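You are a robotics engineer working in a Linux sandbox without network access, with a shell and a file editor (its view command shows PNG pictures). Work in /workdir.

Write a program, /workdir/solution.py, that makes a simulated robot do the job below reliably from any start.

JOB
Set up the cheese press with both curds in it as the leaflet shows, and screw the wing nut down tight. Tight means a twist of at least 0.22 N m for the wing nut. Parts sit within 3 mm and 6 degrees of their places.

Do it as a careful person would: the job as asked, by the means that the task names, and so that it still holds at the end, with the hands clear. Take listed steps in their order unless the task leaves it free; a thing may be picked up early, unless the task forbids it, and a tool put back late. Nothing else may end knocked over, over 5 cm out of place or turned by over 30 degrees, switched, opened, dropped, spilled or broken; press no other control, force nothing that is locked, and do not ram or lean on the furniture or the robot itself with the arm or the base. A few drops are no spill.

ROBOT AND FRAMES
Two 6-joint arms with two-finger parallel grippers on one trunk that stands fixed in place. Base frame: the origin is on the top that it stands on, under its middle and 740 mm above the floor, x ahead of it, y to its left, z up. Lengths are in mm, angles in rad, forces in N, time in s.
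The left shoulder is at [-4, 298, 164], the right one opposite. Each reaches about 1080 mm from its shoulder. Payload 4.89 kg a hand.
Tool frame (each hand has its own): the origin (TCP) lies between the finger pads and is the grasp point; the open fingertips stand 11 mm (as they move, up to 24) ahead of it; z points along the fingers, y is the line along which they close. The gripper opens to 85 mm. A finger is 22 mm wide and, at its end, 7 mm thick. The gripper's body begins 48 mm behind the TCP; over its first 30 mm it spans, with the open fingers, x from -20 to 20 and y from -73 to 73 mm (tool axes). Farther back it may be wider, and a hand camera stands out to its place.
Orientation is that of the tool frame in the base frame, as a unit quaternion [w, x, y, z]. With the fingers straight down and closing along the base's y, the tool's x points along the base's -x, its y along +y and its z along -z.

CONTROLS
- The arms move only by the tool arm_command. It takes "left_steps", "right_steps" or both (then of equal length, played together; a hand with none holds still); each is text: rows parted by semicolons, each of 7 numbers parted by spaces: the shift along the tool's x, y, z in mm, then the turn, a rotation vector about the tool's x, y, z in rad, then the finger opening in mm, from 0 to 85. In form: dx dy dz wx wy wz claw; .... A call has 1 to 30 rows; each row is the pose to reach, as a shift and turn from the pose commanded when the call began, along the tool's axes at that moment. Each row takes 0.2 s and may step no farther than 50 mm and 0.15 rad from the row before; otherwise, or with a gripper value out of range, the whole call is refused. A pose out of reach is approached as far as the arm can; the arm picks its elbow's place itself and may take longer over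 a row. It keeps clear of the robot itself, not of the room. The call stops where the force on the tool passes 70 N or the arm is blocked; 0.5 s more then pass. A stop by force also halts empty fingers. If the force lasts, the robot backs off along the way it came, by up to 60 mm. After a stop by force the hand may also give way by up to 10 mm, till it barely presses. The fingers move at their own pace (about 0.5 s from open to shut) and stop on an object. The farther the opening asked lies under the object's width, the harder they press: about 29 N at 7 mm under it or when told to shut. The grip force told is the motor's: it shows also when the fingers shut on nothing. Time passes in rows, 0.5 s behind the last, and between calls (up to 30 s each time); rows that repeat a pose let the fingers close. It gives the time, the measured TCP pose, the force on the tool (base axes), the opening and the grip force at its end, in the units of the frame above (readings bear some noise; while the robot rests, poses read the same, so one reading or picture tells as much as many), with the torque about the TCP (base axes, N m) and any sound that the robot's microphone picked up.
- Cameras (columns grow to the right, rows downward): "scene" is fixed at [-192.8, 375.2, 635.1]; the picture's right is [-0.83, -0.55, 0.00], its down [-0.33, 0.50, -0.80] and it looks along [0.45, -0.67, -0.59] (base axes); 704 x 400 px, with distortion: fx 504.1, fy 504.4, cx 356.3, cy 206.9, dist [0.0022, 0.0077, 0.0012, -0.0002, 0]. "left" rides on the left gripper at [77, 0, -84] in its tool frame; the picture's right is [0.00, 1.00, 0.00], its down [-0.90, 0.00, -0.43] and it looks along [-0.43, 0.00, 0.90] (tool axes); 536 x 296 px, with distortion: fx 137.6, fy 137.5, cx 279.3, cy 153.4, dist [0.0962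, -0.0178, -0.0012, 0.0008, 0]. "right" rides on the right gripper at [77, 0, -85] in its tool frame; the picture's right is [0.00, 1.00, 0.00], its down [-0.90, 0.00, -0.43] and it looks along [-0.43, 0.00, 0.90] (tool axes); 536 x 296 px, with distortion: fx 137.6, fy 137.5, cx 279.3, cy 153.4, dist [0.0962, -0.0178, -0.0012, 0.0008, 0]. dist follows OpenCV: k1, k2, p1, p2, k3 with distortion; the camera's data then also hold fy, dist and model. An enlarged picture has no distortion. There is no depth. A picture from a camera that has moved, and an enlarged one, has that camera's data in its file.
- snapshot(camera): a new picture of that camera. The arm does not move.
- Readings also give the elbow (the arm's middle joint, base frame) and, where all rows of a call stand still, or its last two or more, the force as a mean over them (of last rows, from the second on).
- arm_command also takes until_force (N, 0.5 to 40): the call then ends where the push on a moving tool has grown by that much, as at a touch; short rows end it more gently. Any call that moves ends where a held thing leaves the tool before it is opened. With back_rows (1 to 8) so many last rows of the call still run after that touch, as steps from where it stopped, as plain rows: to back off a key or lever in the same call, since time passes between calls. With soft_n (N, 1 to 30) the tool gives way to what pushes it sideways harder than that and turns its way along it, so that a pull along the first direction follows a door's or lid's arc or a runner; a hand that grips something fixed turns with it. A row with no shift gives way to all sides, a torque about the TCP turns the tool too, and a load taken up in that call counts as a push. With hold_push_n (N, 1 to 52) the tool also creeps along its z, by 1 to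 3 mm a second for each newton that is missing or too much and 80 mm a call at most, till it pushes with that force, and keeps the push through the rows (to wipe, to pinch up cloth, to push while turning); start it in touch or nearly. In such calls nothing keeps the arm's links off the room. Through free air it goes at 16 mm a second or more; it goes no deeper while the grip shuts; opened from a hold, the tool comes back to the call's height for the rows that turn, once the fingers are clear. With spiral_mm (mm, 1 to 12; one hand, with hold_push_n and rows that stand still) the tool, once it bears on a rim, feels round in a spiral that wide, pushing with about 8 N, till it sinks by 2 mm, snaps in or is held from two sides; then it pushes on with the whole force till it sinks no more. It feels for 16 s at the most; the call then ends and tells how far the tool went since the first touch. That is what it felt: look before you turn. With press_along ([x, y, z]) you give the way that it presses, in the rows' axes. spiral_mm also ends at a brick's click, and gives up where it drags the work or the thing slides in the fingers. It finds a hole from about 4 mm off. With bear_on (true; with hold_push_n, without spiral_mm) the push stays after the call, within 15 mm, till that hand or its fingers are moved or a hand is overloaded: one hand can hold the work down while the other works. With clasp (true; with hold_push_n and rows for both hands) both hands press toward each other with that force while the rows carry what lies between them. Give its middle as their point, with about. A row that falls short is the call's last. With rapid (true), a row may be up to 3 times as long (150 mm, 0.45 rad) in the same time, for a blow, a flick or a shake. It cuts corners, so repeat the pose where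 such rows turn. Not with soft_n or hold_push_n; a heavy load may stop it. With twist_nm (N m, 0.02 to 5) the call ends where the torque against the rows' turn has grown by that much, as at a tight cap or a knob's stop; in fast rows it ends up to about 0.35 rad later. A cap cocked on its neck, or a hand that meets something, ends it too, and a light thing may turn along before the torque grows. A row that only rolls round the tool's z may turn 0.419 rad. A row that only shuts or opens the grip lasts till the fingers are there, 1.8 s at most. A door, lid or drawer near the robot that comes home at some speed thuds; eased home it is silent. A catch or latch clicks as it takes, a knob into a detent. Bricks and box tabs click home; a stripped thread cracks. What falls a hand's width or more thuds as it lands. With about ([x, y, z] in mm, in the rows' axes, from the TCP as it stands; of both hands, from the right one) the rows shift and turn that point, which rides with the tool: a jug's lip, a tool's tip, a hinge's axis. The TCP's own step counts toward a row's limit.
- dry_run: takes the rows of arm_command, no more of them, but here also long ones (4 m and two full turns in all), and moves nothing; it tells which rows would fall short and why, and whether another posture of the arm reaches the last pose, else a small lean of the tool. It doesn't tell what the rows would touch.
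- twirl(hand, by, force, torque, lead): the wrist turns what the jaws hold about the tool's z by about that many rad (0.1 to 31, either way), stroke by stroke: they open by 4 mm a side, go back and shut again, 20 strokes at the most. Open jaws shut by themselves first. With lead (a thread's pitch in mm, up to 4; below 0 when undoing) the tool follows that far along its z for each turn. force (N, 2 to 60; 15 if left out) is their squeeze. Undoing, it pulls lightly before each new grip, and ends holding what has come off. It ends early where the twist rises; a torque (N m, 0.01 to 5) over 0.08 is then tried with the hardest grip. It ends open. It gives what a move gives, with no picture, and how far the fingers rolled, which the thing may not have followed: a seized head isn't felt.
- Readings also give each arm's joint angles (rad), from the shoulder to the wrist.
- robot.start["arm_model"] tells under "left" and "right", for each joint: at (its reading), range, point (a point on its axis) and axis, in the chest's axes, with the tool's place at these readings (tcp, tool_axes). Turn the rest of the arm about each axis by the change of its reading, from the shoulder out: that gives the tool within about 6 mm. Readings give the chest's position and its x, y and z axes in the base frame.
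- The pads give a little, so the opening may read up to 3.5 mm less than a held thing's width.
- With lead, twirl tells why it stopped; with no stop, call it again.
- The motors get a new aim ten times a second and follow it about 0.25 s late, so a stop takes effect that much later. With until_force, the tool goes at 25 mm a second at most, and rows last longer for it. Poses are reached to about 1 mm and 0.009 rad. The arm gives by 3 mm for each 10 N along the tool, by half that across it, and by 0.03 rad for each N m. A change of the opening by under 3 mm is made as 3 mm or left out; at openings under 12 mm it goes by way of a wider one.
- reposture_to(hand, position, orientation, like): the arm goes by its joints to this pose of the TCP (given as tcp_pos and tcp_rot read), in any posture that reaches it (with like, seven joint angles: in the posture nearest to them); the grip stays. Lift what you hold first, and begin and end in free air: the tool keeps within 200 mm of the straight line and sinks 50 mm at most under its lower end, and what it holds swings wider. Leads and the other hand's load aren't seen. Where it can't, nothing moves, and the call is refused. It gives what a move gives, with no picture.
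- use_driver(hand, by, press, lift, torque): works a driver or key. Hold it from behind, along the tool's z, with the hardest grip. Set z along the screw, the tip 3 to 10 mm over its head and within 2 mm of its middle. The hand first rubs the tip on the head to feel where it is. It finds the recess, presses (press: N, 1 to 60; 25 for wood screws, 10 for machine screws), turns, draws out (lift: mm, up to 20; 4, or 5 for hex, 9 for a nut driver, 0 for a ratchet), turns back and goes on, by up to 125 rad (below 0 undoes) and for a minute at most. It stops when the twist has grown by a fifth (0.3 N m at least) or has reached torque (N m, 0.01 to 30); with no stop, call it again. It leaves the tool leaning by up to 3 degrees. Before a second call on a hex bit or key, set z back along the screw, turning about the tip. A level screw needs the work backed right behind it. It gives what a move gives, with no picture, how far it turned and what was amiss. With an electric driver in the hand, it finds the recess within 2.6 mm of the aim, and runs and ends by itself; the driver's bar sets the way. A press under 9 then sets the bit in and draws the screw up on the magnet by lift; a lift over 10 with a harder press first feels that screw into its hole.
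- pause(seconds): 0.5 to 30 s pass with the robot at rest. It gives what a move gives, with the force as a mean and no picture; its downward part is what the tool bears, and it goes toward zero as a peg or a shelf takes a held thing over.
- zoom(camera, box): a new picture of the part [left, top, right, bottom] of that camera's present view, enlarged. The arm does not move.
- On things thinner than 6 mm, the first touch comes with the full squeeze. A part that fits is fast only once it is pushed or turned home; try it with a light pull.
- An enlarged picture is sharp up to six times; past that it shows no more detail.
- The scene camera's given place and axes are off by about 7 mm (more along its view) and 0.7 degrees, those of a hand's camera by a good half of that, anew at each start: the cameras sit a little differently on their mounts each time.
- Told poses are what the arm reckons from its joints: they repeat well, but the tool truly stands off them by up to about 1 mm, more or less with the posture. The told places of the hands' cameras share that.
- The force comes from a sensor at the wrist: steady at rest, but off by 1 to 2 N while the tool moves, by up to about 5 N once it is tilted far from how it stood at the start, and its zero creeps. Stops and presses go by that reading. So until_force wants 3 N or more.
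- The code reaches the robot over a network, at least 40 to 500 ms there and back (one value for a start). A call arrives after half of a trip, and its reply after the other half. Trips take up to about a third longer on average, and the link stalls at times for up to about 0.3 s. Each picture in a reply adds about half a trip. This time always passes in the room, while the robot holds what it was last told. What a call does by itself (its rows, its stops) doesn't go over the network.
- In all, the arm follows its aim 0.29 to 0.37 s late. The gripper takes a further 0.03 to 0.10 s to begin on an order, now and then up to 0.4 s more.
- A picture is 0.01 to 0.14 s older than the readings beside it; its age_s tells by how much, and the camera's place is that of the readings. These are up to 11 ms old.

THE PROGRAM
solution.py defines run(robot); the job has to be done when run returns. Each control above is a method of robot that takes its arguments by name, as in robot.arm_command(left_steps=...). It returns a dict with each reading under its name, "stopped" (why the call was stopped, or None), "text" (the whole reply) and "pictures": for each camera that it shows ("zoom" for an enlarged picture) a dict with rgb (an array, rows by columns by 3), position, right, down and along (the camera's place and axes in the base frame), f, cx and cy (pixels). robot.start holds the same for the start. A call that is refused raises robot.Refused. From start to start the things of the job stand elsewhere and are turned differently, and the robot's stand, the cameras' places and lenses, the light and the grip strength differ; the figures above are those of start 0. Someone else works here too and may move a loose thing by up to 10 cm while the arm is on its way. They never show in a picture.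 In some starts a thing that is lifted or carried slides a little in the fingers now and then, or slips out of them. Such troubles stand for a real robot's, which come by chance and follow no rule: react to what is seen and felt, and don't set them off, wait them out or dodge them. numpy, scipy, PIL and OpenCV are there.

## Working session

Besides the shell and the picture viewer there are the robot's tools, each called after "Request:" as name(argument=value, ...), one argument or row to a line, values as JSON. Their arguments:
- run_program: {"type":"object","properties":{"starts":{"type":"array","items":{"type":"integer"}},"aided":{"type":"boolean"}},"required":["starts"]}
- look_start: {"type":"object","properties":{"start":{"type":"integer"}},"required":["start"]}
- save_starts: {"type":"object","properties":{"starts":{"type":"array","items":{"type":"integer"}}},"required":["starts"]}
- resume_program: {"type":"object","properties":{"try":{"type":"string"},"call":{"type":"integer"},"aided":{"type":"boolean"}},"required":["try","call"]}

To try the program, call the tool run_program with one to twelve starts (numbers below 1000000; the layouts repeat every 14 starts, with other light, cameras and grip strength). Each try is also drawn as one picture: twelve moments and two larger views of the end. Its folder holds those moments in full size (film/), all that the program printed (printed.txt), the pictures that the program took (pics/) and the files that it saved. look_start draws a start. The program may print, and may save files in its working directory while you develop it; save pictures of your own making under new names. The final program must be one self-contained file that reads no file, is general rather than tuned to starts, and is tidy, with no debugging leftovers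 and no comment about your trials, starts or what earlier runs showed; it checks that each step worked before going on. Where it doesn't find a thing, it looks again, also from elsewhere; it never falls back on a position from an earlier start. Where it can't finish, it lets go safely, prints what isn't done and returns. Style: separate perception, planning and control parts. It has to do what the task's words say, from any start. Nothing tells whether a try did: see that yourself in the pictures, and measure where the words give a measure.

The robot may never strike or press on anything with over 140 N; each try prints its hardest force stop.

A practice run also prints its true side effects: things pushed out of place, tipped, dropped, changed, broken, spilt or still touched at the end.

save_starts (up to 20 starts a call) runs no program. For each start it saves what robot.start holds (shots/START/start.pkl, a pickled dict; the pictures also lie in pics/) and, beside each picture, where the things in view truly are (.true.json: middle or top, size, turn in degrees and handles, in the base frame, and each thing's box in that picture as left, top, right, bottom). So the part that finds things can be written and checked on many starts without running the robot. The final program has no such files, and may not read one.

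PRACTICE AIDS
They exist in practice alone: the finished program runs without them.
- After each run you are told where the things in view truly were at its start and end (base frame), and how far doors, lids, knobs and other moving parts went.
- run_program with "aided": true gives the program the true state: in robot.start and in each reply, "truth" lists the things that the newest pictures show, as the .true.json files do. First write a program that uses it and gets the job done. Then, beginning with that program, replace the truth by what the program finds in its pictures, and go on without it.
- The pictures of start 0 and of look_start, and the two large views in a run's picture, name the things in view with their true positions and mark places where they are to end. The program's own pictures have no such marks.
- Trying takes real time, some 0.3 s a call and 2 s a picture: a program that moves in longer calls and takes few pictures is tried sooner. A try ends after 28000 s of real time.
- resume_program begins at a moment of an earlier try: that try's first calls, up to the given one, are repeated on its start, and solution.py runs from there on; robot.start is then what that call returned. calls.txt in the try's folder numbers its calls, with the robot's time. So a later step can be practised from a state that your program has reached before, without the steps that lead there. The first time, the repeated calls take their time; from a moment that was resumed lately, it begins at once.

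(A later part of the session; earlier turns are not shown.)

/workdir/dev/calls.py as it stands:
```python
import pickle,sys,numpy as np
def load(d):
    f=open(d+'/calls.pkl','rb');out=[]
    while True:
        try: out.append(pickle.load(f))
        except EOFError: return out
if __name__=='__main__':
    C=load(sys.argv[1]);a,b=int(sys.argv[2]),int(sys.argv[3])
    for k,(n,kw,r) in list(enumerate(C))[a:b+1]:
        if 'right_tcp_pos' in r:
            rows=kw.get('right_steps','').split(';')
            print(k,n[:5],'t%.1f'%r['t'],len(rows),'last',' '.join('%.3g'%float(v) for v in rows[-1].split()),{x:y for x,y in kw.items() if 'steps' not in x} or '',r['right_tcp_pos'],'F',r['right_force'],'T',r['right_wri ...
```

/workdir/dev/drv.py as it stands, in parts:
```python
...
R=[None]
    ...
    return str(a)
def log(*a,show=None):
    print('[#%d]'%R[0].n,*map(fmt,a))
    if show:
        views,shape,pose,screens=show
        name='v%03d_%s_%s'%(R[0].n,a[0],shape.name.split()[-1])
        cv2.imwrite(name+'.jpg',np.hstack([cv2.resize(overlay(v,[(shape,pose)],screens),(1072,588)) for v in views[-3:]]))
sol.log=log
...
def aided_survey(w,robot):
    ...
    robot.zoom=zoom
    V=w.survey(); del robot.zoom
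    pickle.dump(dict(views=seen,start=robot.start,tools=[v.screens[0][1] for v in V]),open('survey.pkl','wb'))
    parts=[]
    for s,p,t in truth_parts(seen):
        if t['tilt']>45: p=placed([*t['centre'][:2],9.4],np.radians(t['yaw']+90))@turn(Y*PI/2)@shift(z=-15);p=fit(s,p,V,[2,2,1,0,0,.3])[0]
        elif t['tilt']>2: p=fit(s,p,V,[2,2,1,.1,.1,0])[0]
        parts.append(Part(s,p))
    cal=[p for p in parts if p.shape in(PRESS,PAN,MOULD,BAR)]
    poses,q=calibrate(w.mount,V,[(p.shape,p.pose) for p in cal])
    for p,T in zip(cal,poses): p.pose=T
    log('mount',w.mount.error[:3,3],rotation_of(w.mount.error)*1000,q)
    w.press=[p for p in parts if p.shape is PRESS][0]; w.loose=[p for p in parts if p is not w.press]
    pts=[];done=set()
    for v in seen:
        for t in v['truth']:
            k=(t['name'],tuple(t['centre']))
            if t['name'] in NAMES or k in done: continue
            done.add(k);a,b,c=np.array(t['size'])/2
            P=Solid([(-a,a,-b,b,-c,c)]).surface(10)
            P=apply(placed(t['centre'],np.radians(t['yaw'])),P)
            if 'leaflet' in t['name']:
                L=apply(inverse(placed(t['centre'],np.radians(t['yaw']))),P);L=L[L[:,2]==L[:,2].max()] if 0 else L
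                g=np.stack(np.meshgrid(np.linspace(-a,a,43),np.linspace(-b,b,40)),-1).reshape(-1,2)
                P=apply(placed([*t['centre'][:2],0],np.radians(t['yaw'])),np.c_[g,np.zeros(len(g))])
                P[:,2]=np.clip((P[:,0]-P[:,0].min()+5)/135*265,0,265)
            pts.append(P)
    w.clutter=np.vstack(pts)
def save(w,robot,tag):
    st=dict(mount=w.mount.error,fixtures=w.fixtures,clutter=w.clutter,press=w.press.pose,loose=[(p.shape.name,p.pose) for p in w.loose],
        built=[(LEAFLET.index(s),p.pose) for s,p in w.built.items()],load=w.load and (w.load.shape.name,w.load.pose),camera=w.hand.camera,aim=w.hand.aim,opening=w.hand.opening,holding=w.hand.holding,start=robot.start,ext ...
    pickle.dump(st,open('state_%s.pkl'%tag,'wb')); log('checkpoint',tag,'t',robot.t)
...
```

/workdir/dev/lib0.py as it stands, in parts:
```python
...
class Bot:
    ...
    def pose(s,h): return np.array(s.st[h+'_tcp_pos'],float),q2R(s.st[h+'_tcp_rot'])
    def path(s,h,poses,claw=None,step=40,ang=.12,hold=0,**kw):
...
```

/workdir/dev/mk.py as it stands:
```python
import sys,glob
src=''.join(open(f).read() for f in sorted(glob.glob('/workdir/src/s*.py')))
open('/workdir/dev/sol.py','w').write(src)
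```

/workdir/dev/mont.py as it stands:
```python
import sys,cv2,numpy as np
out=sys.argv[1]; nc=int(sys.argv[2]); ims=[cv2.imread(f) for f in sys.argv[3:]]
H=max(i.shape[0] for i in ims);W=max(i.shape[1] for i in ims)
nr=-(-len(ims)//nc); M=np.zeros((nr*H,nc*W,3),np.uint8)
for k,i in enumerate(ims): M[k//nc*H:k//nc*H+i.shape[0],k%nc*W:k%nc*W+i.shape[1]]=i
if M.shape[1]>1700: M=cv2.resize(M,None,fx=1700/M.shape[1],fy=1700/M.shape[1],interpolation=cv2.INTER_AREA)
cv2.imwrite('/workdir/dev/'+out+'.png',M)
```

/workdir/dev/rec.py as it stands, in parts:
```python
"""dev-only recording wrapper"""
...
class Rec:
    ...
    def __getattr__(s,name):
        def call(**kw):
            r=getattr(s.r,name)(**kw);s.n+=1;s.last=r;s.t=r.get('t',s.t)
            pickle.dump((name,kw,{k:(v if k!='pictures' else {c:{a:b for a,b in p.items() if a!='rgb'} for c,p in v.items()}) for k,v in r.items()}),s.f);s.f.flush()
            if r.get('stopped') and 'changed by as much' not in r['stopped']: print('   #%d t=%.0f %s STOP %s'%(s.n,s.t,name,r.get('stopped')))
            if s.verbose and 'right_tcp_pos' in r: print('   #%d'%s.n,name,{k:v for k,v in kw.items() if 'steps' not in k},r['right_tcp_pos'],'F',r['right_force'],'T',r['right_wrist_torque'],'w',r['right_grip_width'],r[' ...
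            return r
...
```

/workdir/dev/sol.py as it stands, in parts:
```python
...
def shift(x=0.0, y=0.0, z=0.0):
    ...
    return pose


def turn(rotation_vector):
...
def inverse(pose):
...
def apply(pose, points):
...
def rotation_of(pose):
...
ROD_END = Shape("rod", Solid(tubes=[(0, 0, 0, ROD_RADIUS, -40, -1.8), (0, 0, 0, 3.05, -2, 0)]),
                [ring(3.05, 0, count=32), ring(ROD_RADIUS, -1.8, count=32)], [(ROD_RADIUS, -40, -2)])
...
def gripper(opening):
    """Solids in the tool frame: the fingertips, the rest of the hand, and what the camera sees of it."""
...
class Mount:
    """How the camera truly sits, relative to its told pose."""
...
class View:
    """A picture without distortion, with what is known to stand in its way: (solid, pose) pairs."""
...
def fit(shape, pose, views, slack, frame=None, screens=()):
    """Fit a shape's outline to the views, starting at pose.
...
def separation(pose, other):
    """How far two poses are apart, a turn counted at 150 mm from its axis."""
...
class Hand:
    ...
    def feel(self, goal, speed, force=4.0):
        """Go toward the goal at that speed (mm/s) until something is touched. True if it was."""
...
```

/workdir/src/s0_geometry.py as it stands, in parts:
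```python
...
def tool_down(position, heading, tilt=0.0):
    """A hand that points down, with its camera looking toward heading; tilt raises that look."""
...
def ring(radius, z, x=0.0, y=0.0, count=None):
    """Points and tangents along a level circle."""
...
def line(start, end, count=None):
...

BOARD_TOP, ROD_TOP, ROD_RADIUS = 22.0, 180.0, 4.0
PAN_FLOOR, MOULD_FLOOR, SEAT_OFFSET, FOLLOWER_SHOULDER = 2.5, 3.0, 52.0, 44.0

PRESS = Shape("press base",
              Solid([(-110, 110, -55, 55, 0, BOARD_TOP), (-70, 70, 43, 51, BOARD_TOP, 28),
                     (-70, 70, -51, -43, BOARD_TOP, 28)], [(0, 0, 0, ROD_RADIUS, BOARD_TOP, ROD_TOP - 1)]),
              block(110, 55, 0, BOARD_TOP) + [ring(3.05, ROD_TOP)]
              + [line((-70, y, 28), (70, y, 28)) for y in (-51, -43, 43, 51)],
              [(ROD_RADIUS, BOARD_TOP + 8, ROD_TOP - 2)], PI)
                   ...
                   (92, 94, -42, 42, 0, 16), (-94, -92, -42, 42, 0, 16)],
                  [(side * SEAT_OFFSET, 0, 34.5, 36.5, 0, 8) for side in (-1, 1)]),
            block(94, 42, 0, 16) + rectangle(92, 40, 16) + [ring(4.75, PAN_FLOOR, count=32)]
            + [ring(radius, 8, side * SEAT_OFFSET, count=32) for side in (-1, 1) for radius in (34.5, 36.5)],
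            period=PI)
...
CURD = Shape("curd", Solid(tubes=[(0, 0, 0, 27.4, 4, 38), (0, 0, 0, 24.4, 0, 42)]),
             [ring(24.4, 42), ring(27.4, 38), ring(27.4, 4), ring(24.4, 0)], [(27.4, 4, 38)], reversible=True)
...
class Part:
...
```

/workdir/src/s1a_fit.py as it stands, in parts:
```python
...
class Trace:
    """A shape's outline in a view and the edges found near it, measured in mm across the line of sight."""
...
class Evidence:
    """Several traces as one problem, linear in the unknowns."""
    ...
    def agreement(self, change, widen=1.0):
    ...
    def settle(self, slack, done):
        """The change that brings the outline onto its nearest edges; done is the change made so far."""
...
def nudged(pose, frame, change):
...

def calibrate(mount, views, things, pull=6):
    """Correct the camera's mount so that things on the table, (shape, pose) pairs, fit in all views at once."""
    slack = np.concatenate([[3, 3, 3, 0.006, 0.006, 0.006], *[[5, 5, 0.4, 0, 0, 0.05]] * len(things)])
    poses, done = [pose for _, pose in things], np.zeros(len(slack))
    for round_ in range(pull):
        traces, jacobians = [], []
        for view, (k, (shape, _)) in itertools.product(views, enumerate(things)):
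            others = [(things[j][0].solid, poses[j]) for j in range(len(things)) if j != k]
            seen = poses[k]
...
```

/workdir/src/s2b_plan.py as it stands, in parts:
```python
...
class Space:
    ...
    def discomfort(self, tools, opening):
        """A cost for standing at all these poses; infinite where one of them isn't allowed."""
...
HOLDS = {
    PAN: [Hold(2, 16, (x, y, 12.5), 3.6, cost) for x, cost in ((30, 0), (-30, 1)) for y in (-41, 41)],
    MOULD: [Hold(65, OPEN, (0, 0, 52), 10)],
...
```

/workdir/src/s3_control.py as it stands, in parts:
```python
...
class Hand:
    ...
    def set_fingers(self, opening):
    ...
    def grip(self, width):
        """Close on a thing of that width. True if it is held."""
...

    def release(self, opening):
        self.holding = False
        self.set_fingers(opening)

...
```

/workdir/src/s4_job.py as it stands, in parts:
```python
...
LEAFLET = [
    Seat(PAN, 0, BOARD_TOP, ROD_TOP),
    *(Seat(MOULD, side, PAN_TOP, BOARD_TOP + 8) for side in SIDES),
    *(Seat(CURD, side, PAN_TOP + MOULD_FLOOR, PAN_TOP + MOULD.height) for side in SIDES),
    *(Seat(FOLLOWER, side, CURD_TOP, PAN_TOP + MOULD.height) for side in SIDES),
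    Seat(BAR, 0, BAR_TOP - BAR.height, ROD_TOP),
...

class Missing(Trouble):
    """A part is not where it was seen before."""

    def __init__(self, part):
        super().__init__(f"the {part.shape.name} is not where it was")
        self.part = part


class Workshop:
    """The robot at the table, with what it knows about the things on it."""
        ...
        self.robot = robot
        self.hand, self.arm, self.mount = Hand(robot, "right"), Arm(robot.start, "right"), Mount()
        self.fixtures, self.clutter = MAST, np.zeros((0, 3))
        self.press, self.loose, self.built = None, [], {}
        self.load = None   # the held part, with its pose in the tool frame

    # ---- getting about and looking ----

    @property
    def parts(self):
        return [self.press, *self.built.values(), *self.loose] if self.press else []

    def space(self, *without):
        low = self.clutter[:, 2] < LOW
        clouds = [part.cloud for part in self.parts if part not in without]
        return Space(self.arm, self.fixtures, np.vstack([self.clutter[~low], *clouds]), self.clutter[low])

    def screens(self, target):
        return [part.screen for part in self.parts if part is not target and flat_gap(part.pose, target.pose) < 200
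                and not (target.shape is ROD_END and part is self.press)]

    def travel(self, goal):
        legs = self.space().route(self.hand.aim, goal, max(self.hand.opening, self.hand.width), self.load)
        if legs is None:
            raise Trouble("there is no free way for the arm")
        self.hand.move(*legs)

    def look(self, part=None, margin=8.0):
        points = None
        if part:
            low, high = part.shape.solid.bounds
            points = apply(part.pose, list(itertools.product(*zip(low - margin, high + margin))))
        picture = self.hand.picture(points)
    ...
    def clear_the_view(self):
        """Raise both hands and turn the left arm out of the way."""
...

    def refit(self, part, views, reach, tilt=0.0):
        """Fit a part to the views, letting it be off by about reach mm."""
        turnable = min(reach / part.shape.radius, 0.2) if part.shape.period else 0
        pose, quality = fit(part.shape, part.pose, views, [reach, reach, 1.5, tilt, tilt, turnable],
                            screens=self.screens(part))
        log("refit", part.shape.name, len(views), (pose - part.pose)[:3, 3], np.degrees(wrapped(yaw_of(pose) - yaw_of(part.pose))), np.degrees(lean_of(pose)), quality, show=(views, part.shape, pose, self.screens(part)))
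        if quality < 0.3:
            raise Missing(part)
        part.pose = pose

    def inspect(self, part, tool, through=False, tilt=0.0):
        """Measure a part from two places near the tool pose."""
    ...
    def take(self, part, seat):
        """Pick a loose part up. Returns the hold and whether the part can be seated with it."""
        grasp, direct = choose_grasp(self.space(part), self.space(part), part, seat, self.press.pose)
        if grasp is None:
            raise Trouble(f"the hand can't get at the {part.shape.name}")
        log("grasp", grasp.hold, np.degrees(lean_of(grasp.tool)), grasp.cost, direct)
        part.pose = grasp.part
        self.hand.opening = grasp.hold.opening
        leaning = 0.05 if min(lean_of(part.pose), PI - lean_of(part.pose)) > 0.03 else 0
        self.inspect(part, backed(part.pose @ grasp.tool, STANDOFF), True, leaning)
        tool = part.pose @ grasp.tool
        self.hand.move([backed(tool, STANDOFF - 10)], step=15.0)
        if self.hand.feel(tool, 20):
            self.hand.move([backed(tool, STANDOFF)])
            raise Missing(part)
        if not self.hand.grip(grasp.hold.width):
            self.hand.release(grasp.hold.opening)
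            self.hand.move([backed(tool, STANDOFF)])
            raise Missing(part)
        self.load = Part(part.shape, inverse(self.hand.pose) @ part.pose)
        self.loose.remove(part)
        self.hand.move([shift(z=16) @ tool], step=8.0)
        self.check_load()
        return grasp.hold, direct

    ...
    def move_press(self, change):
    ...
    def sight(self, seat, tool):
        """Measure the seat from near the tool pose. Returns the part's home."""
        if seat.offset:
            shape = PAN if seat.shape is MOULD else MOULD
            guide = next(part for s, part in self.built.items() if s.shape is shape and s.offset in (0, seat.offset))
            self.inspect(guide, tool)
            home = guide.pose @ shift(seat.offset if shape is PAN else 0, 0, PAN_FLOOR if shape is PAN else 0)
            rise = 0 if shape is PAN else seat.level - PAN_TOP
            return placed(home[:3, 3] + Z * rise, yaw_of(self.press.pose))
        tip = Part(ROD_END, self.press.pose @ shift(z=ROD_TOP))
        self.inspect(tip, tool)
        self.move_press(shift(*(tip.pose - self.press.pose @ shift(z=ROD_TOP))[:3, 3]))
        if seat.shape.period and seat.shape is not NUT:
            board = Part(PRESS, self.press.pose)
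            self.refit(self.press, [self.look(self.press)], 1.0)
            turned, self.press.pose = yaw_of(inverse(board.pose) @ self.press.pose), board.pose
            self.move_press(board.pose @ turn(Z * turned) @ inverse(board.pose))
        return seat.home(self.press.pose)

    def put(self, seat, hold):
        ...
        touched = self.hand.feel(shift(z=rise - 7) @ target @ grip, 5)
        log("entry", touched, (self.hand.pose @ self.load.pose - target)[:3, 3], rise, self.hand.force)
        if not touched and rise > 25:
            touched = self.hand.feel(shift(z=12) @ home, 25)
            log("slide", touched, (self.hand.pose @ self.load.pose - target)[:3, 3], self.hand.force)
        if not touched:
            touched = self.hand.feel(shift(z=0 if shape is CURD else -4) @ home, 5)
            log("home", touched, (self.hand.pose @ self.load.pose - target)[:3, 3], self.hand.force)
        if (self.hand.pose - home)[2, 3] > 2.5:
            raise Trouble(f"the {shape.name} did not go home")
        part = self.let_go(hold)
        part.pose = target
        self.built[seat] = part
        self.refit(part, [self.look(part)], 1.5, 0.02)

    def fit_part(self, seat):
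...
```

```bash
cd /workdir/dev; cat > t7.py <<'E'
from viz import *
from scipy.optimize import least_squares
out,err,tip=pickle.load(open('../runs/009_start9/cal.pkl','rb'))
m=Mount(err);obs=[]
for rgb,told,f,c,tool,hd,tilt,off in out:
    v=View(dict(rgb=rgb,position=told[:3,3],right=told[:3,0],down=told[:3,1],along=told[:3,2],f=f,cx=c[0]+.5,cy=c[1]+.5),m)
    p,q=fit(ROD_END,tip,[v],[2.5,2.5,2,0,0,0],screens=[(gripper(85)[2],tool)])
    loc=apply(inverse(v.camera),p[:3,3]);obs.append((told,loc));print(hd,tilt,off,round(q,2),loc,(p-tip)[:3,3])
def res(x,sel,prior=True):
    E=shift(*x[:3])@turn(x[3:6]/1000);r=[]
    for k in sel:
        told,loc=obs[k];l=apply(inverse(told@E),x[6:9]);r+=list(l[:2]*(1+x[9]/1000)-loc[:2]/loc[2]*l[2])
    return np.r_[np.array(r)/.3,x[:3]/3,x[3:6]/6,x[9]/(2 if FS else .01)] if prior else np.array(r).reshape(-1,2)
for FS in (0,1):
  for sel in (range(len(obs)),[0,1,3,4,7,12],[2,5,9,13,14,15]):
    s=least_squares(res,np.r_[np.zeros(6),tip[:3,3],0],args=(sel,));print(FS,s.x,np.sqrt(np.diag(np.linalg.inv(s.jac.T@s.jac))),res(s.x,range(len(obs)),False).std())
    if len(sel)>10: print(res(s.x,sel,False).T)
print(err[:3,3],rotation_of(err)*1000,tip[:3,3])
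E
python3 t7.py
```

```text
-150 0 (0, 0, 60) 0.66 [  2.14   4.98 162.98] [ 0.61 -0.05 -1.  ]
-150 0 (-70, 0, 50) 0.79 [  2.48 -52.79 123.64] [ 0.32 -0.49 -0.13]
-90 0 (0, 0, 60) 0.6 [  1.1    5.41 163.27] [-0.16  0.22 -1.07]
-90 0.4 (0, 0, 60) 0.64 [  1.25   4.53 163.63] [-0.5   0.5  -1.64]
-90 -0.5 (0, 0, 60) 0.71 [  1.17   6.04 162.68] [ 0.26 -0.11 -0.03]
-90 0 (-70, 0, 50) 0.76 [  1.2  -52.37 124.23] [ 0.01 -0.17 -0.24]
-90 0 (0, 0, 150) 0.64 [  1.45 -32.99 244.76] [-0.08  0.07 -1.04]
0 0 (0, 0, 60) 0.68 [  0.68   4.19 163.39] [-0.92 -0.53 -0.89]
0 0 (-70, 0, 50) 0.64 [  0.36 -53.44 123.35] [-0.63 -0.15 -0.07]
0 0.5 (0, 0, 60) 0.63 [  0.64   5.06 164.68] [-0.38 -0.24 -2.41]
0 0 (0, 70, 60) 0.74 [-68.98   6.05 163.11] [-1.34 -0.12 -0.83]
0 0 (0, -70, 60) 0.71 [ 69.94   4.55 162.66] [-0.77 -1.28 -0.88]
90 0 (0, 0, 60) 0.76 [  1.44   4.35 163.13] [-0.06 -1.27 -1.03]
90 0.4 (0, 0, 60) 0.72 [  1.32   4.23 163.01] [ 0.3  -1.7  -1.24]
90 -0.5 (0, 0, 60) 0.76 [  1.37   3.89 163.25] [-0.6  -0.76  0.  ]
90 0 (-70, 0, 50) 0.77 [  1.59 -53.69 123.43] [-0.16 -1.12 -0.67]
0 [  -1.24    1.79   -0.42   -1.9    -0.81    4.52  366.3  -181.8   178.15   -0.  ] [0.41 0.52 0.43 2.95 2.42 2.07 0.08 0.08 0.34 0.01] 0.08936526646001193
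[[-0.06  0.    0.02  0.12 -0.12  0.11 -0.01 -0.03 -0.16  0.08 -0.04  0.03  0.04  0.06 -0.08  0.04]
 [-0.   -0.07 -0.07  0.1   0.11 -0.06  0.03 -0.12 -0.08  0.05 -0.04  0.13 -0.05 -0.11 -0.05  0.25]]
0 [  -1.08    1.86   -0.67   -1.28   -1.79    1.75  366.29 -181.72  178.11   -0.  ] [0.85 0.96 0.87 5.69 5.23 4.59 0.14 0.15 0.54 0.01] 0.1366828176094362
0 [  -0.92    1.81    0.01   -1.15   -2.54    2.86  366.31 -181.87  178.06   -0.  ] [0.81 0.96 0.74 5.69 5.1  4.21 0.14 0.13 0.45 0.01] 0.13910631051207983
1 [  -1.24    1.79   -0.41   -1.9    -0.81    4.52  366.3  -181.8   178.15   -0.07] [0.41 0.52 0.51 2.96 2.42 2.07 0.08 0.08 0.34 1.98] 0.08933948187353083
[[-0.06  0.    0.02  0.12 -0.12  0.11 -0.01 -0.03 -0.16  0.08 -0.04  0.03  0.04  0.06 -0.08  0.04]
 [-0.   -0.07 -0.07  0.1   0.11 -0.06  0.03 -0.12 -0.08  0.05 -0.04  0.13 -0.05 -0.11 -0.05  0.25]]
1 [  -1.08    1.86   -0.67   -1.28   -1.79    1.75  366.29 -181.72  178.11   -0.04] [0.85 0.96 0.9  5.69 5.23 4.59 0.14 0.15 0.54 1.99] 0.13672690163998055
1 [  -0.92    1.81    0.01   -1.15   -2.54    2.86  366.31 -181.87  178.06   -0.  ] [0.81 0.96 0.78 5.69 5.1  4.21 0.14 0.13 0.45 1.99] 0.13910079659551747
[-0.71  1.61 -0.74] [-2.83 -1.29  4.  ] [ 366.42 -181.28  180.51]
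```

```bash
cd /workdir; python3 - <<'E'
def sub(f,a,b,n=1):
    s=open(f).read(); assert a in s,(f,a); open(f,'w').write(s.replace(a,b,n))
f='src/s1a_fit.py'
s=open(f).read()
s=s[:s.index('def calibrate(')]+'''def calibrate(mount, sightings):
    """Correct the camera's mount so that parts fit in all their views at once.

    sightings are (part, its views, its slack). The parts' poses are corrected too. Returns the fit's quality.
    """
    slack = np.concatenate([[3, 3, 3, 0.006, 0.006, 0.006], *(own for _, _, own in sightings)])
    done = np.zeros(len(slack))
    for round_ in range(6):
        traces, jacobians = [], []
        for k, (part, views, _) in enumerate(sightings, 1):
            for view in views:
                seen = part.pose
                if round_ < 2:
                    loose = np.array([4, 4, 2, 0, 0, 0.02 * bool(part.shape.period)]) / (1 + 2 * round_)
                    seen, quality = fit(part.shape, seen, [view], loose)
                    if quality < 0.35:
                        continue
                trace = Trace(part.shape, seen, view, (), 1.5)
                if len(trace.points) < 20:
                    continue
                jacobian = np.zeros((len(trace.points), len(slack)))
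                jacobian[:, :6] = -trace.jacobian(view.camera)
                jacobian[:, 6 * k:6 * k + 6] = trace.jacobian(shift(*part.pose[:3, 3]))
                if round_ < 2:
                    moved = trace.points - apply(part.pose @ inverse(seen), trace.points)
                    trace.offsets = np.tile((moved * trace.gradient).sum(axis=1)[:, None], trace.offsets.shape[1])
                    trace.pixel = trace.pixel + 3.0 / (1 + 4 * round_)
                traces.append(trace)
                jacobians.append(jacobian)
        if not traces:
            return 0.0
        evidence = Evidence(traces, jacobians)
        change = evidence.settle(slack, done)
        done += change
        mount.error = mount.error @ shift(*change[:3]) @ turn(change[3:6])
        for k, (part, _, _) in enumerate(sightings, 1):
            part.pose = nudged(part.pose, shift(*part.pose[:3, 3]), change[6 * k:6 * k + 6])
    return float(evidence.agreement(change, 1.3).max(axis=1).mean())
'''
open(f,'w').write(s)
g='src/s0_geometry.py'
sub(g,"34.5, 36.5, 0, 8) for side","34.5, 36.5, 0, 10) for side")
sub(g,"[ring(3.05, ROD_TOP)]","[ring(3.05, ROD_TOP - 1)]")
p='src/s2b_plan.py'
sub(p,"(x, y, 12.5), 3.6, cost)","(x, y, 13), 2.4, cost)")
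j='src/s4_job.py'
sub(j,'''    def refit(''','''    @property
    def rod_end(self):
        return Part(ROD_END, self.press.pose @ shift(z=ROD_TOP - 1))

    def calibrate_camera(self, views):
        """Look at the rod's tip from all round, and find from that and the survey how the camera sits."""
        tip, close = self.rod_end, []
        outward = np.arctan2(*(tip.middle - self.arm.foot)[1::-1])
        for heading, tilt, aside in CLOSE_LOOKS:
            tool = tool_down(tip.pose[:3, 3], outward + np.radians(heading), tilt) @ shift(aside, 0, -60)
            if np.isfinite(self.space().discomfort([tool], self.hand.opening)):
                self.travel(tool)
                close.append(self.look(tip, 15))
        quality = calibrate(self.mount, [(self.press, views, [5, 5, 0.4, 0, 0, 0.05]), (tip, close, [5, 5, 2, 0, 0, 0])])
        log("mount", self.mount.error[:3, 3], rotation_of(self.mount.error) * 1000, quality, len(close), tip.pose[:3, 3], self.press.pose[:3, 3])

    def refit(''')
sub(j,'''

class Missing''','''
# How it looks at the rod's tip: heading from the outward direction, tilt, and a shift along the tool's x.
CLOSE_LOOKS = [(-140, 0, 0), (-90, 0.4, 0), (-90, -0.5, 0), (0, 0, -70), (60, 0, 0), (90, -0.4, -40)]


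class Missing''')
sub(j,'''        tip = Part(ROD_END, self.press.pose @ shift(z=ROD_TOP))
        self.inspect(tip, tool)
        self.move_press(shift(*(tip.pose - self.press.pose @ shift(z=ROD_TOP))[:3, 3]))
''','''        tip = self.rod_end
        self.inspect(tip, tool)
        self.move_press(shift(*(tip.pose - self.rod_end.pose)[:2, 3]))
''')
sub(j,"if (self.hand.pose - home)[2, 3] > 2.5:","if (self.hand.pose - home)[2, 3] > 4.5:")
sub(j,'''        if self.hand.feel(tool, 20):
''','''        if self.hand.feel(tool, 20) and separation(self.hand.pose, tool) > 2.5:
''')
d='dev/drv.py'
s=open(d).read()
a=s.index("    cal=[p for");b=s.index("    w.press=[p")
s=s[:a]+s[b:]
s=s.replace("    w.clutter=np.vstack(pts)\n","    w.clutter=np.vstack(pts)\n    w.calibrate_camera(V)\n")
open(d,'w').write(s)
E
python3 dev/mk.py
cat > solution.py <<'E'
import sys; sys.path.insert(0,'/workdir/dev')
from drv import *
def run(robot):
    robot=R[0]=Rec(robot,verbose=False)
    w=Workshop(robot); w.clear_the_view(); aided_survey(w,robot); save(w,robot,'survey')
    for k,seat in enumerate(LEAFLET[:-1]):
        t=time.time()
        w.fit_part(seat); save(w,robot,k); log('real',time.time()-t)
E
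```

```text
(no output)
```

Request:
run_program(
  starts=[9],
  aided=true,
)

```text
start 9: the program crashed; ended at 219 s after 115 calls; force stops 0; side effects: none; picture: runs/010_start9/film.png
truly, at the start (base frame, mm): press base middle [367.0, -182.0, 90.0], turned -95.0 degrees; whey pan middle [230.0, -200.0, 8.0], turned -92.0 degrees; cheese mould middle [143.0, 61.0, 31.0], turned 161.0 degrees; curd middle [415.0, 109.0, 21.0], turned 141.0 degrees; follower middle [209.0, -366.0, 27.0], turned 158.0 degrees; cheese mould middle [268.0, 84.0, 31.0], turned -83.0 degrees; curd middle [247.0, -32.0, 21.0], turned 67.0 degrees; follower middle [319.0, -381.0, 27.0], turned -79.0 degrees; crossbar middle [346.0, -463.0, 8.0], turned 173.0 degrees; spring middle [153.0, -234.0, 15.0], turned 13.0 degrees; washer middle [448.0, -362.0, 22.0], turned -95.0 degrees; wing nut middle [480.0, -476.0, 11.0], turned 8.0 degrees; peg block middle [422.0, -360.0, 13.0], turned -5.0 degrees; cheese pressing frame leaflet middle [612.0, -237.0, 133.0], turned -90.0 degrees; airlock middle [423.0, 215.0, 43.0], turned -90.0 degrees; curd slate middle [398.0, -7.0, 4.0], turned -90.0 degrees
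truly, at the end (base frame, mm): press base middle [367.0, -182.0, 90.0], turned -95.0 degrees; whey pan middle [366.0, -182.0, 32.0], turned -95.0 degrees; cheese mould middle [361.0, -233.0, 59.0], turned -141.0 degrees; curd middle [415.0, 109.0, 21.0], turned 141.0 degrees; follower middle [209.0, -366.0, 27.0], turned 158.0 degrees; cheese mould middle [371.0, -131.0, 59.0], turned 160.0 degrees; curd middle [246.0, -31.0, 21.0], turned 66.0 degrees; follower middle [319.0, -381.0, 27.0], turned -79.0 degrees; crossbar middle [346.0, -463.0, 8.0], turned 173.0 degrees; spring middle [153.0, -234.0, 15.0], turned 13.0 degrees; washer middle [448.0, -362.0, 22.0], turned -95.0 degrees; wing nut middle [480.0, -476.0, 11.0], turned 8.0 degrees; curd slate middle [398.0, -7.0, 4.0], turned -90.0 degrees; airlock middle [313.0, 215.0, 43.0], turned -90.0 degrees; airlock middle [368.0, 215.0, 43.0], turned -90.0 degrees; airlock stand middle [368.0, 215.0, 15.0], turned -90.0 degrees
eckpoint survey t 74.80
[#43] grasp Hold(width=2, opening=16, point=(30, 41, 13), bite=2.4, cost=0) 180.00 0.65 True
[#47] refit whey pan 2 [-0.99  0.11 -2.48] 0.37 0.00 0.72
[#52] load whey pan [0.47 0.98 1.36] [ 1.71 -0.9  -0.32] 0.72
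[#56] refit rod 2 [-0.4  -0.29 -0.61] 0.00 0.00 0.74
[#57] refit press base 1 [-0.19  0.7  -0.67] 0.02 0.00 0.77
[#59] load whey pan [0.21 0.25 0.15] [ 0.34 -0.81 -0.1 ] 0.68
[#61] entry False [ -0.33  -0.84 151.32] 158.00 [ 0.3  0.  -1. ]
[#62] slide False [-0.13 -0.24 12.32] [ 0.2 -0.2 -1.3]
[#63] home True [-0.22 -0.33  0.33] [0.1 0.7 1.2]
[#66] refit whey pan 1 [-1.01  0.52 -0.95] -0.33 0.66 0.70
[#66] checkpoint 0 t 121.10
[#66] real 46.02
[#66] grasp Hold(width=65, opening=85.0, point=(0, 0, 52), bite=10, cost=0.0) 180.00 0.24 True
[#70] refit cheese mould 2 [-0.56  0.38 -1.66] 0.00 0.00 0.72
[#75] load cheese mould [ 0.72 -0.34 -0.21] [ 0.07 -0.12  0.  ] 0.76
[#79] refit whey pan 2 [ 0.73 -0.62  0.22] 0.28 0.66 0.69
[#81] load cheese mould [ 0.21 -0.1  -0.24] [ 0.17 -0.12  0.  ] 0.68
[#83] entry True [ 0.09 -0.22  2.75] 5.50 [0.4 0.3 0.6]
[#86] refit cheese mould 1 [-0.31 -0.25  3.02] 0.00 0.45 0.71
[#86] checkpoint 1 t 161.70
[#86] real 36.88
[#86] grasp Hold(width=65, opening=85.0, point=(0, 0, 52), bite=10, cost=0.0) 180.00 0.65 True
[#90] refit cheese mould 2 [-0.51  0.21 -1.85] 0.00 0.00 0.70
[#95] load cheese mould [ 0.39  0.82 -0.42] [-0.07 -0.16 -0.01] 0.68
[#99] refit whey pan 2 [-0.33  0.34  0.02] -0.06 0.66 0.69
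[#101] load cheese mould [ 0.07  0.17 -0.07] [ 0.04  0.17 -0.  ] 0.73
[#103] entry True [-1.   -0.7   3.05] 5.50 [-0.2  0.4  0.7]
[#106] refit cheese mould 1 [-1.06 -0.3   3.2 ] 0.00 0.39 0.74
[#106] checkpoint 2 t 201.30
[#106] real 38.25
[#106] grasp Hold(width=55, opening=76, point=(0, 0, 35), bite=5, cost=0.0) 180.00 0.26 True
[#110] refit curd 2 [-1.13  0.62 -2.13] 0.00 0.00 0.77
Traceback (most recent call last):
  File "solution.py", line 8, in run
    w.fit_part(seat); save(w,robot,k); log('real',time.time()-t)
    ~~~~~~~~~~^^^^^^
  File "/workdir/dev/sol.py", line 1273, in fit_part
    hold, direct = self.take(part, seat)
                   ~~~~~~~~~^^^^^^^^^^^^
  File "/workdir/dev/sol.py", line 1184, in take
    raise Missing(part)
sol.Missing: the curd is not where it was
```

```bash
cd /workdir; head -3 runs/010_start9/printed.txt; python3 dev/calls.py runs/010_start9 106 115; python3 dev/calls.py runs/010_start9 71 74;  cd runs/010_start9;  python3 ../../dev/mont.py a 2 v066* v086* v106* v101* ;python3 ../../dev/mont.py b 1 v079* v110*;cd ../../dev; python3 -c "
import cv2,numpy as np
a=cv2.imread('a.png');b=cv2.imread('b.png');cv2.imwrite('c.png',np.vstack([a,b]))"
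```

```text
[#43] mount [-1.49  1.67 -0.02] [-2.89  0.8   5.46] 0.67 6 [ 366.3  -181.72  178.39] [ 366.78 -181.41   -0.06]
[#43] checkpoint survey t 74.80
[#43] grasp Hold(width=2, opening=16, point=(30, 41, 13), bite=2.4, cost=0) 180.00 0.65 True
107 arm_c t207.2 20 last -186 260 19.9 -0.00233 -0.0036 0.305 76  [258.7, 70.6, 95.0] F [0.2, -0.5, 0.1] T [0.05, 0.02, 0.0] w 77.5 0.1 
109 arm_c t209.5 6 last 70.2 -75 -0.0396 -1e-05 3e-05 -0.0001 76  [246.9, -32.4, 94.9] F [0.4, 1.2, 0.2] T [-0.17, 0.06, 0.0] w 77.5 0.1 
111 arm_c t211.6 4 last 0.466 1.23 12.1 -1e-05 3e-05 -0.0001 76  [245.9, -31.8, 83.1] F [0.4, 0.1, -0.1] T [-0.03, 0.05, 0.02] w 77.5 0.0 
112 arm_c t214.5 10 last -0.0448 0.0716 35 -1e-05 3e-05 -9e-05 76 {'until_force': 4.0} [246.2, -31.1, 47.7] F [0.4, 0.3, 0.2] T [-0.06, 0.06, 0.0] w 77.5 0.2 
113 arm_c t216.0 2 last 0 0 0 0 0 0 47  [246.3, -31.1, 48.5] F [0.2, 0.2, 2.3] T [-0.02, 0.03, 0.02] w 48.1 3.1 
114 arm_c t217.4 2 last 0 0 0 0 0 0 76  [246.2, -31.2, 47.5] F [0.6, 0.0, -0.2] T [-0.02, 0.08, 0.01] w 76.0 0.1 
115 arm_c t219.3 5 last 0 0 -45 0 0 0 76  [246.2, -31.0, 92.9] F [0.5, 0.0, -0.7] T [-0.01, 0.06, 0.0] w 76.0 0.0 
71 arm_c t129.6 4 last 0.209 0.851 11.6 2e-05 -3e-05 -7e-05 85  [268.0, 84.6, 92.8] F [0.4, 0.2, 0.4] T [-0.03, 0.05, 0.01] w 85.1 0.1 
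72 arm_c t132.5 10 last 0.103 0.0604 34.9 2e-05 -3e-05 -7e-05 85 {'until_force': 4.0} [268.2, 84.3, 58.2] F [0.4, 0.2, 0.6] T [-0.03, 0.03, 0.01] w 85.1 0.1 
73 arm_c t134.6 2 last 0 0 0 0 0 0 57  [268.2, 84.3, 58.6] F [0.5, 0.1, 0.4] T [0.0, 0.08, 0.0] w 64.4 34.1 
74 arm_c t136.5 5 last 0 0 -16 0 0 0 57  [268.1, 84.2, 74.1] F [0.3, 0.6, -0.7] T [-0.09, 0.04, 0.0] w 64.4 34.0 
```

View /workdir/dev/c.png

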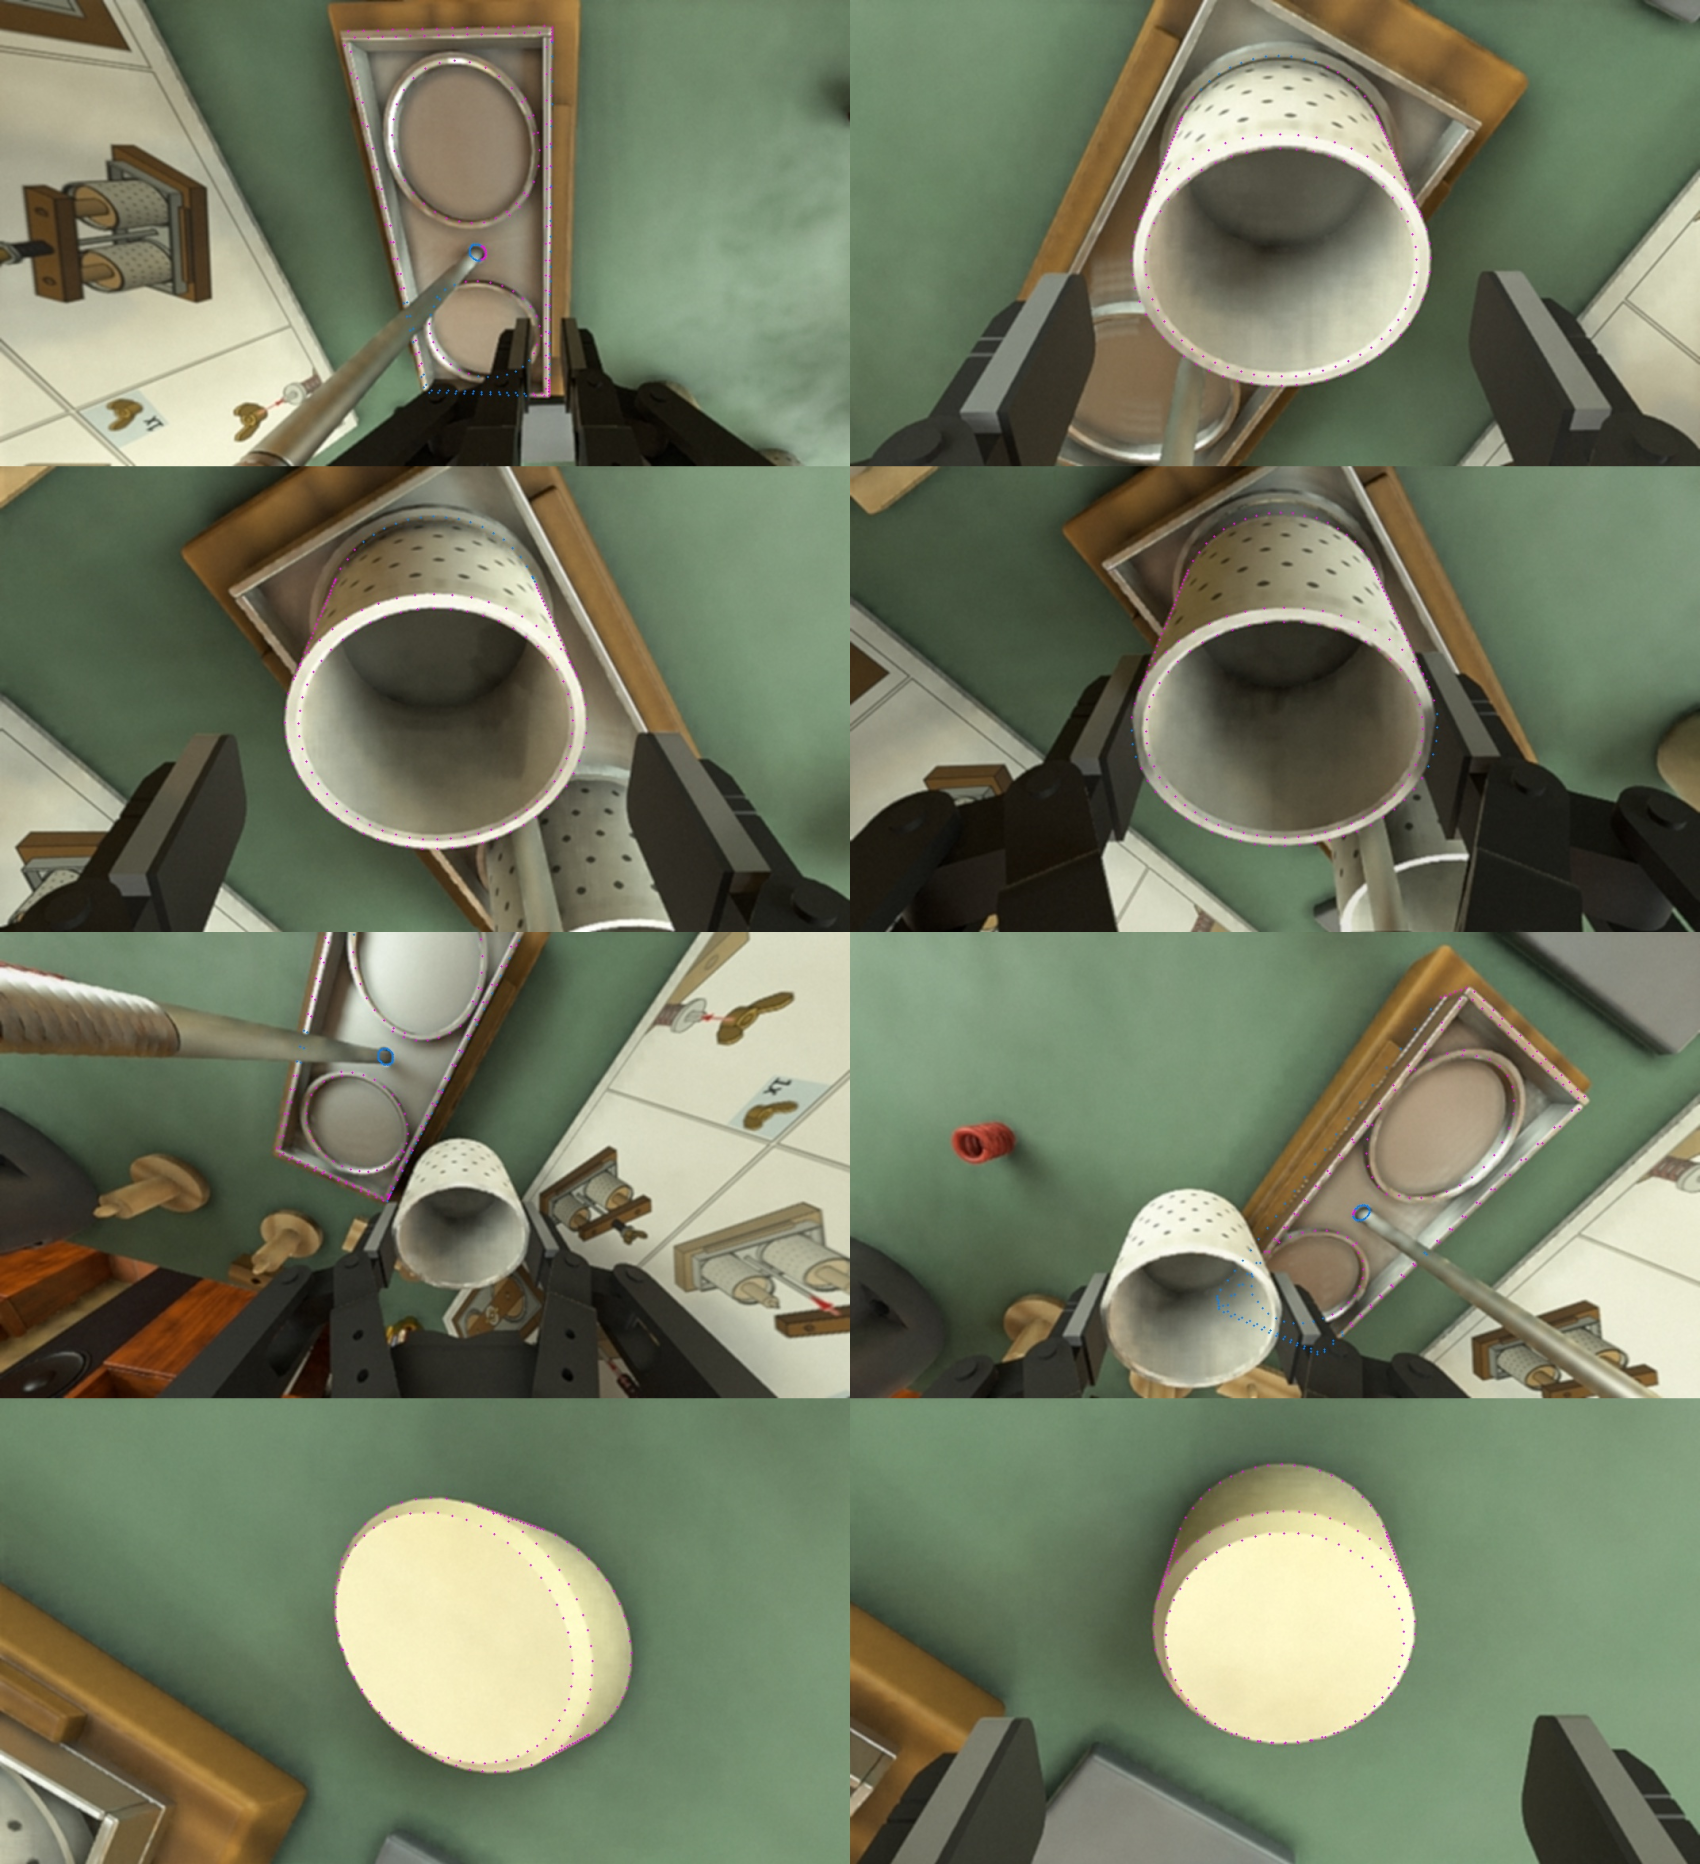

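```bash
cd /workdir; python3 - <<'E'
def sub(f,a,b,n=1):
    s=open(f).read(); assert a in s,(f,a); open(f,'w').write(s.replace(a,b,n))
g='src/s0_geometry.py'
sub(g,"BOARD_TOP, ROD_TOP, ROD_RADIUS = 22.0, 180.0, 4.0","BOARD_TOP, RAIL_TOP, ROD_TOP, ROD_RADIUS = 24.0, 30.0, 180.0, 4.0")
sub(g,"= 2.5, 3.0, 52.0, 44.0","= 4.0, 3.0, 52.0, 44.0")
sub(g,"BOARD_TOP, 28)","BOARD_TOP, RAIL_TOP)",2)
sub(g,"line((-70, y, 28), (70, y, 28))","line((-70, y, RAIL_TOP), (70, y, RAIL_TOP))")
sub(g,"[ring(3.05, ROD_TOP - 1)]","[ring(3.05, ROD_TOP)]")
sub(g,"ring(radius, 8, side","ring(radius, 10, side")
j='src/s4_job.py'
sub(j,"shift(z=ROD_TOP - 1))","shift(z=ROD_TOP))")
sub(j,"[5, 5, 2, 0, 0, 0]","[5, 5, 0.4, 0, 0, 0]")
sub(j,"BOARD_TOP + 8) for side","BOARD_TOP + 10) for side")
sub(j,"if not self.hand.grip(grasp.hold.width):","if not (self.hand.cradle if part.shape is CURD else self.hand.grip)(grasp.hold.width):")
c='src/s3_control.py'
sub(c,'''    def release(''','''    def cradle(self, width):
        """Close on a soft thing just enough to carry it, well short of a dent. True if it is held."""
        for squash in (5, 8, 11):
            self.set_fingers(width - squash)
            if self.squeeze > 2.2:
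                self.holding = self.width
                break
        return bool(self.holding)

    def release(''')
d='dev/drv.py'
sub(d,"        cv2.imwrite(name","        pickle.dump((a[0],shape.name,pose,views[0].mount.error,[(pic(v),[p for _,p in v.screens],R[0].width) for v in views]),open(name+'.pkl','wb'))\n        cv2.imwrite(name")
sub(d,"def log(","def pic(v): return dict(rgb=v.rgb,position=v.told[:3,3],right=v.told[:3,0],down=v.told[:3,1],along=v.told[:3,2],f=v.focal,cx=v.centre[0]+.5,cy=v.centre[1]+.5)\ndef log(")
sub('dev/rec.py',"s.t=r.get('t',s.t)","s.t=r.get('t',s.t);s.width=r.get('right_grip_width',s.width)")
sub('dev/rec.py',"s.n=0;","s.n=0;s.width=85;")
E
python3 dev/mk.py
```

```text
(no output)
```

Request:
run_program(
  starts=[9],
  aided=true,
)

```text
start 9: the program crashed; ended at 220 s after 116 calls; force stops 0; side effects: press curd2 broken; press curd2 is still touched; picture: runs/011_start9/film.png
truly, at the start (base frame, mm): press base middle [367.0, -182.0, 90.0], turned -95.0 degrees; whey pan middle [230.0, -200.0, 8.0], turned -92.0 degrees; cheese mould middle [143.0, 61.0, 31.0], turned 161.0 degrees; curd middle [415.0, 109.0, 21.0], turned 141.0 degrees; follower middle [209.0, -366.0, 27.0], turned 158.0 degrees; cheese mould middle [268.0, 84.0, 31.0], turned -83.0 degrees; curd middle [247.0, -32.0, 21.0], turned 67.0 degrees; follower middle [319.0, -381.0, 27.0], turned -79.0 degrees; crossbar middle [346.0, -463.0, 8.0], turned 173.0 degrees; spring middle [153.0, -234.0, 15.0], turned 13.0 degrees; washer middle [448.0, -362.0, 22.0], turned -95.0 degrees; wing nut middle [480.0, -476.0, 11.0], turned 8.0 degrees; peg block middle [422.0, -360.0, 13.0], turned -5.0 degrees; cheese pressing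 frame leaflet middle [612.0, -237.0, 133.0], turned -90.0 degrees; airlock middle [423.0, 215.0, 43.0], turned -90.0 degrees; curd slate middle [398.0, -7.0, 4.0], turned -90.0 degrees
truly, at the end (base frame, mm): press base middle [367.0, -182.0, 90.0], turned -95.0 degrees; whey pan middle [367.0, -181.0, 32.0], turned -95.0 degrees; cheese mould middle [363.0, -232.0, 59.0], turned -156.0 degrees; curd middle [415.0, 109.0, 21.0], turned 141.0 degrees; follower middle [209.0, -366.0, 27.0], turned 158.0 degrees; cheese mould middle [371.0, -130.0, 59.0], turned 161.0 degrees; curd middle [246.0, -31.0, 29.0], turned 65.0 degrees; follower middle [319.0, -381.0, 27.0], turned -79.0 degrees; crossbar middle [346.0, -463.0, 8.0], turned 173.0 degrees; spring middle [153.0, -234.0, 15.0], turned 13.0 degrees; washer middle [448.0, -362.0, 22.0], turned -95.0 degrees; wing nut middle [480.0, -476.0, 11.0], turned 8.0 degrees; curd slate middle [398.0, -7.0, 4.0], turned -90.0 degrees; airlock middle [313.0, 215.0, 43.0], turned -90.0 degrees; airlock middle [368.0, 215.0, 43.0], turned -90.0 degrees; airlock stand middle [368.0, 215.0, 15.0], turned -90.0 degrees
 grasp Hold(width=65, opening=85.0, point=(0, 0, 52), bite=10, cost=0.0) 180.00 0.24 True
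[#70] refit cheese mould 2 [-0.76  0.12 -0.67] 0.00 0.00 0.71
[#75] load cheese mould [ 0.79  0.15 -0.04] [ 0.05 -0.16  0.  ] 0.75
[#79] refit whey pan 2 [ 0.25  0.14 -0.71] 0.15 0.68 0.68
[#81] load cheese mould [ 0.26 -0.06 -0.22] [ 0.11 -0.08  0.  ] 0.67
[#83] entry True [ 0.45 -0.04  0.88] 6.00 [0.5 0.2 0.5]
[#86] refit cheese mould 1 [ 0.09 -0.27  0.9 ] 0.00 0.28 0.73
[#86] checkpoint 1 t 162.50
[#86] real 40.17
[#86] grasp Hold(width=65, opening=85.0, point=(0, 0, 52), bite=10, cost=0.0) 180.00 0.65 True
[#90] refit cheese mould 2 [-0.97  0.04 -0.66] 0.00 0.00 0.69
[#95] load cheese mould [ 0.3  -0.67 -0.36] [-0.11 -0.26  0.  ] 0.70
[#99] refit whey pan 2 [-0.09 -0.24  0.48] -0.10 0.68 0.65
[#101] load cheese mould [ 0.02  0.08 -0.03] [ 0.07  0.12 -0.  ] 0.70
[#103] entry True [ 0.82 -0.07  1.51] 6.00 [0.2 0.2 0.8]
[#106] refit cheese mould 1 [0.21 0.44 1.4 ] -0.00 0.35 0.70
[#106] checkpoint 2 t 201.30
[#106] real 36.86
[#106] grasp Hold(width=55, opening=76, point=(0, 0, 35), bite=5, cost=0.0) 180.00 0.26 True
[#110] refit curd 2 [-1.55  0.36 -0.6 ] 0.00 0.00 0.81
   #114 t=217 arm_command STOP stopped in row 2 (right hand): the held thing left the tool; the commanded pose is now the measured one
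   #115 t=219 arm_command STOP stopped in row 2 (right hand): the held thing left the tool; the commanded pose is now the measured one
   #116 t=220 arm_command STOP stopped in row 3 (right hand): the held thing left the tool; the commanded pose is now the measured one
Traceback (most recent call last):
  File "solution.py", line 8, in run
    w.fit_part(seat); save(w,robot,k); log('real',time.time()-t)
    ~~~~~~~~~~^^^^^^
  File "/workdir/dev/sol.py", line 1282, in fit_part
    hold, direct = self.take(part, seat)
                   ~~~~~~~~~^^^^^^^^^^^^
  File "/workdir/dev/sol.py", line 1196, in take
    self.hand.move([shift(z=16) @ tool], step=8.0)
    ~~~~~~~~~~~~~~^^^^^^^^^^^^^^^^^^^^^^^^^^^^^^^^
  File "/workdir/dev/sol.py", line 972, in move
    stop = self.play([*poses, poses[-1], poses[-1]])
  File "/workdir/dev/sol.py", line 957, in play
    raise Slipped("the part slipped out of the fingers")
sol.Slipped: the part slipped out of the fingers
```

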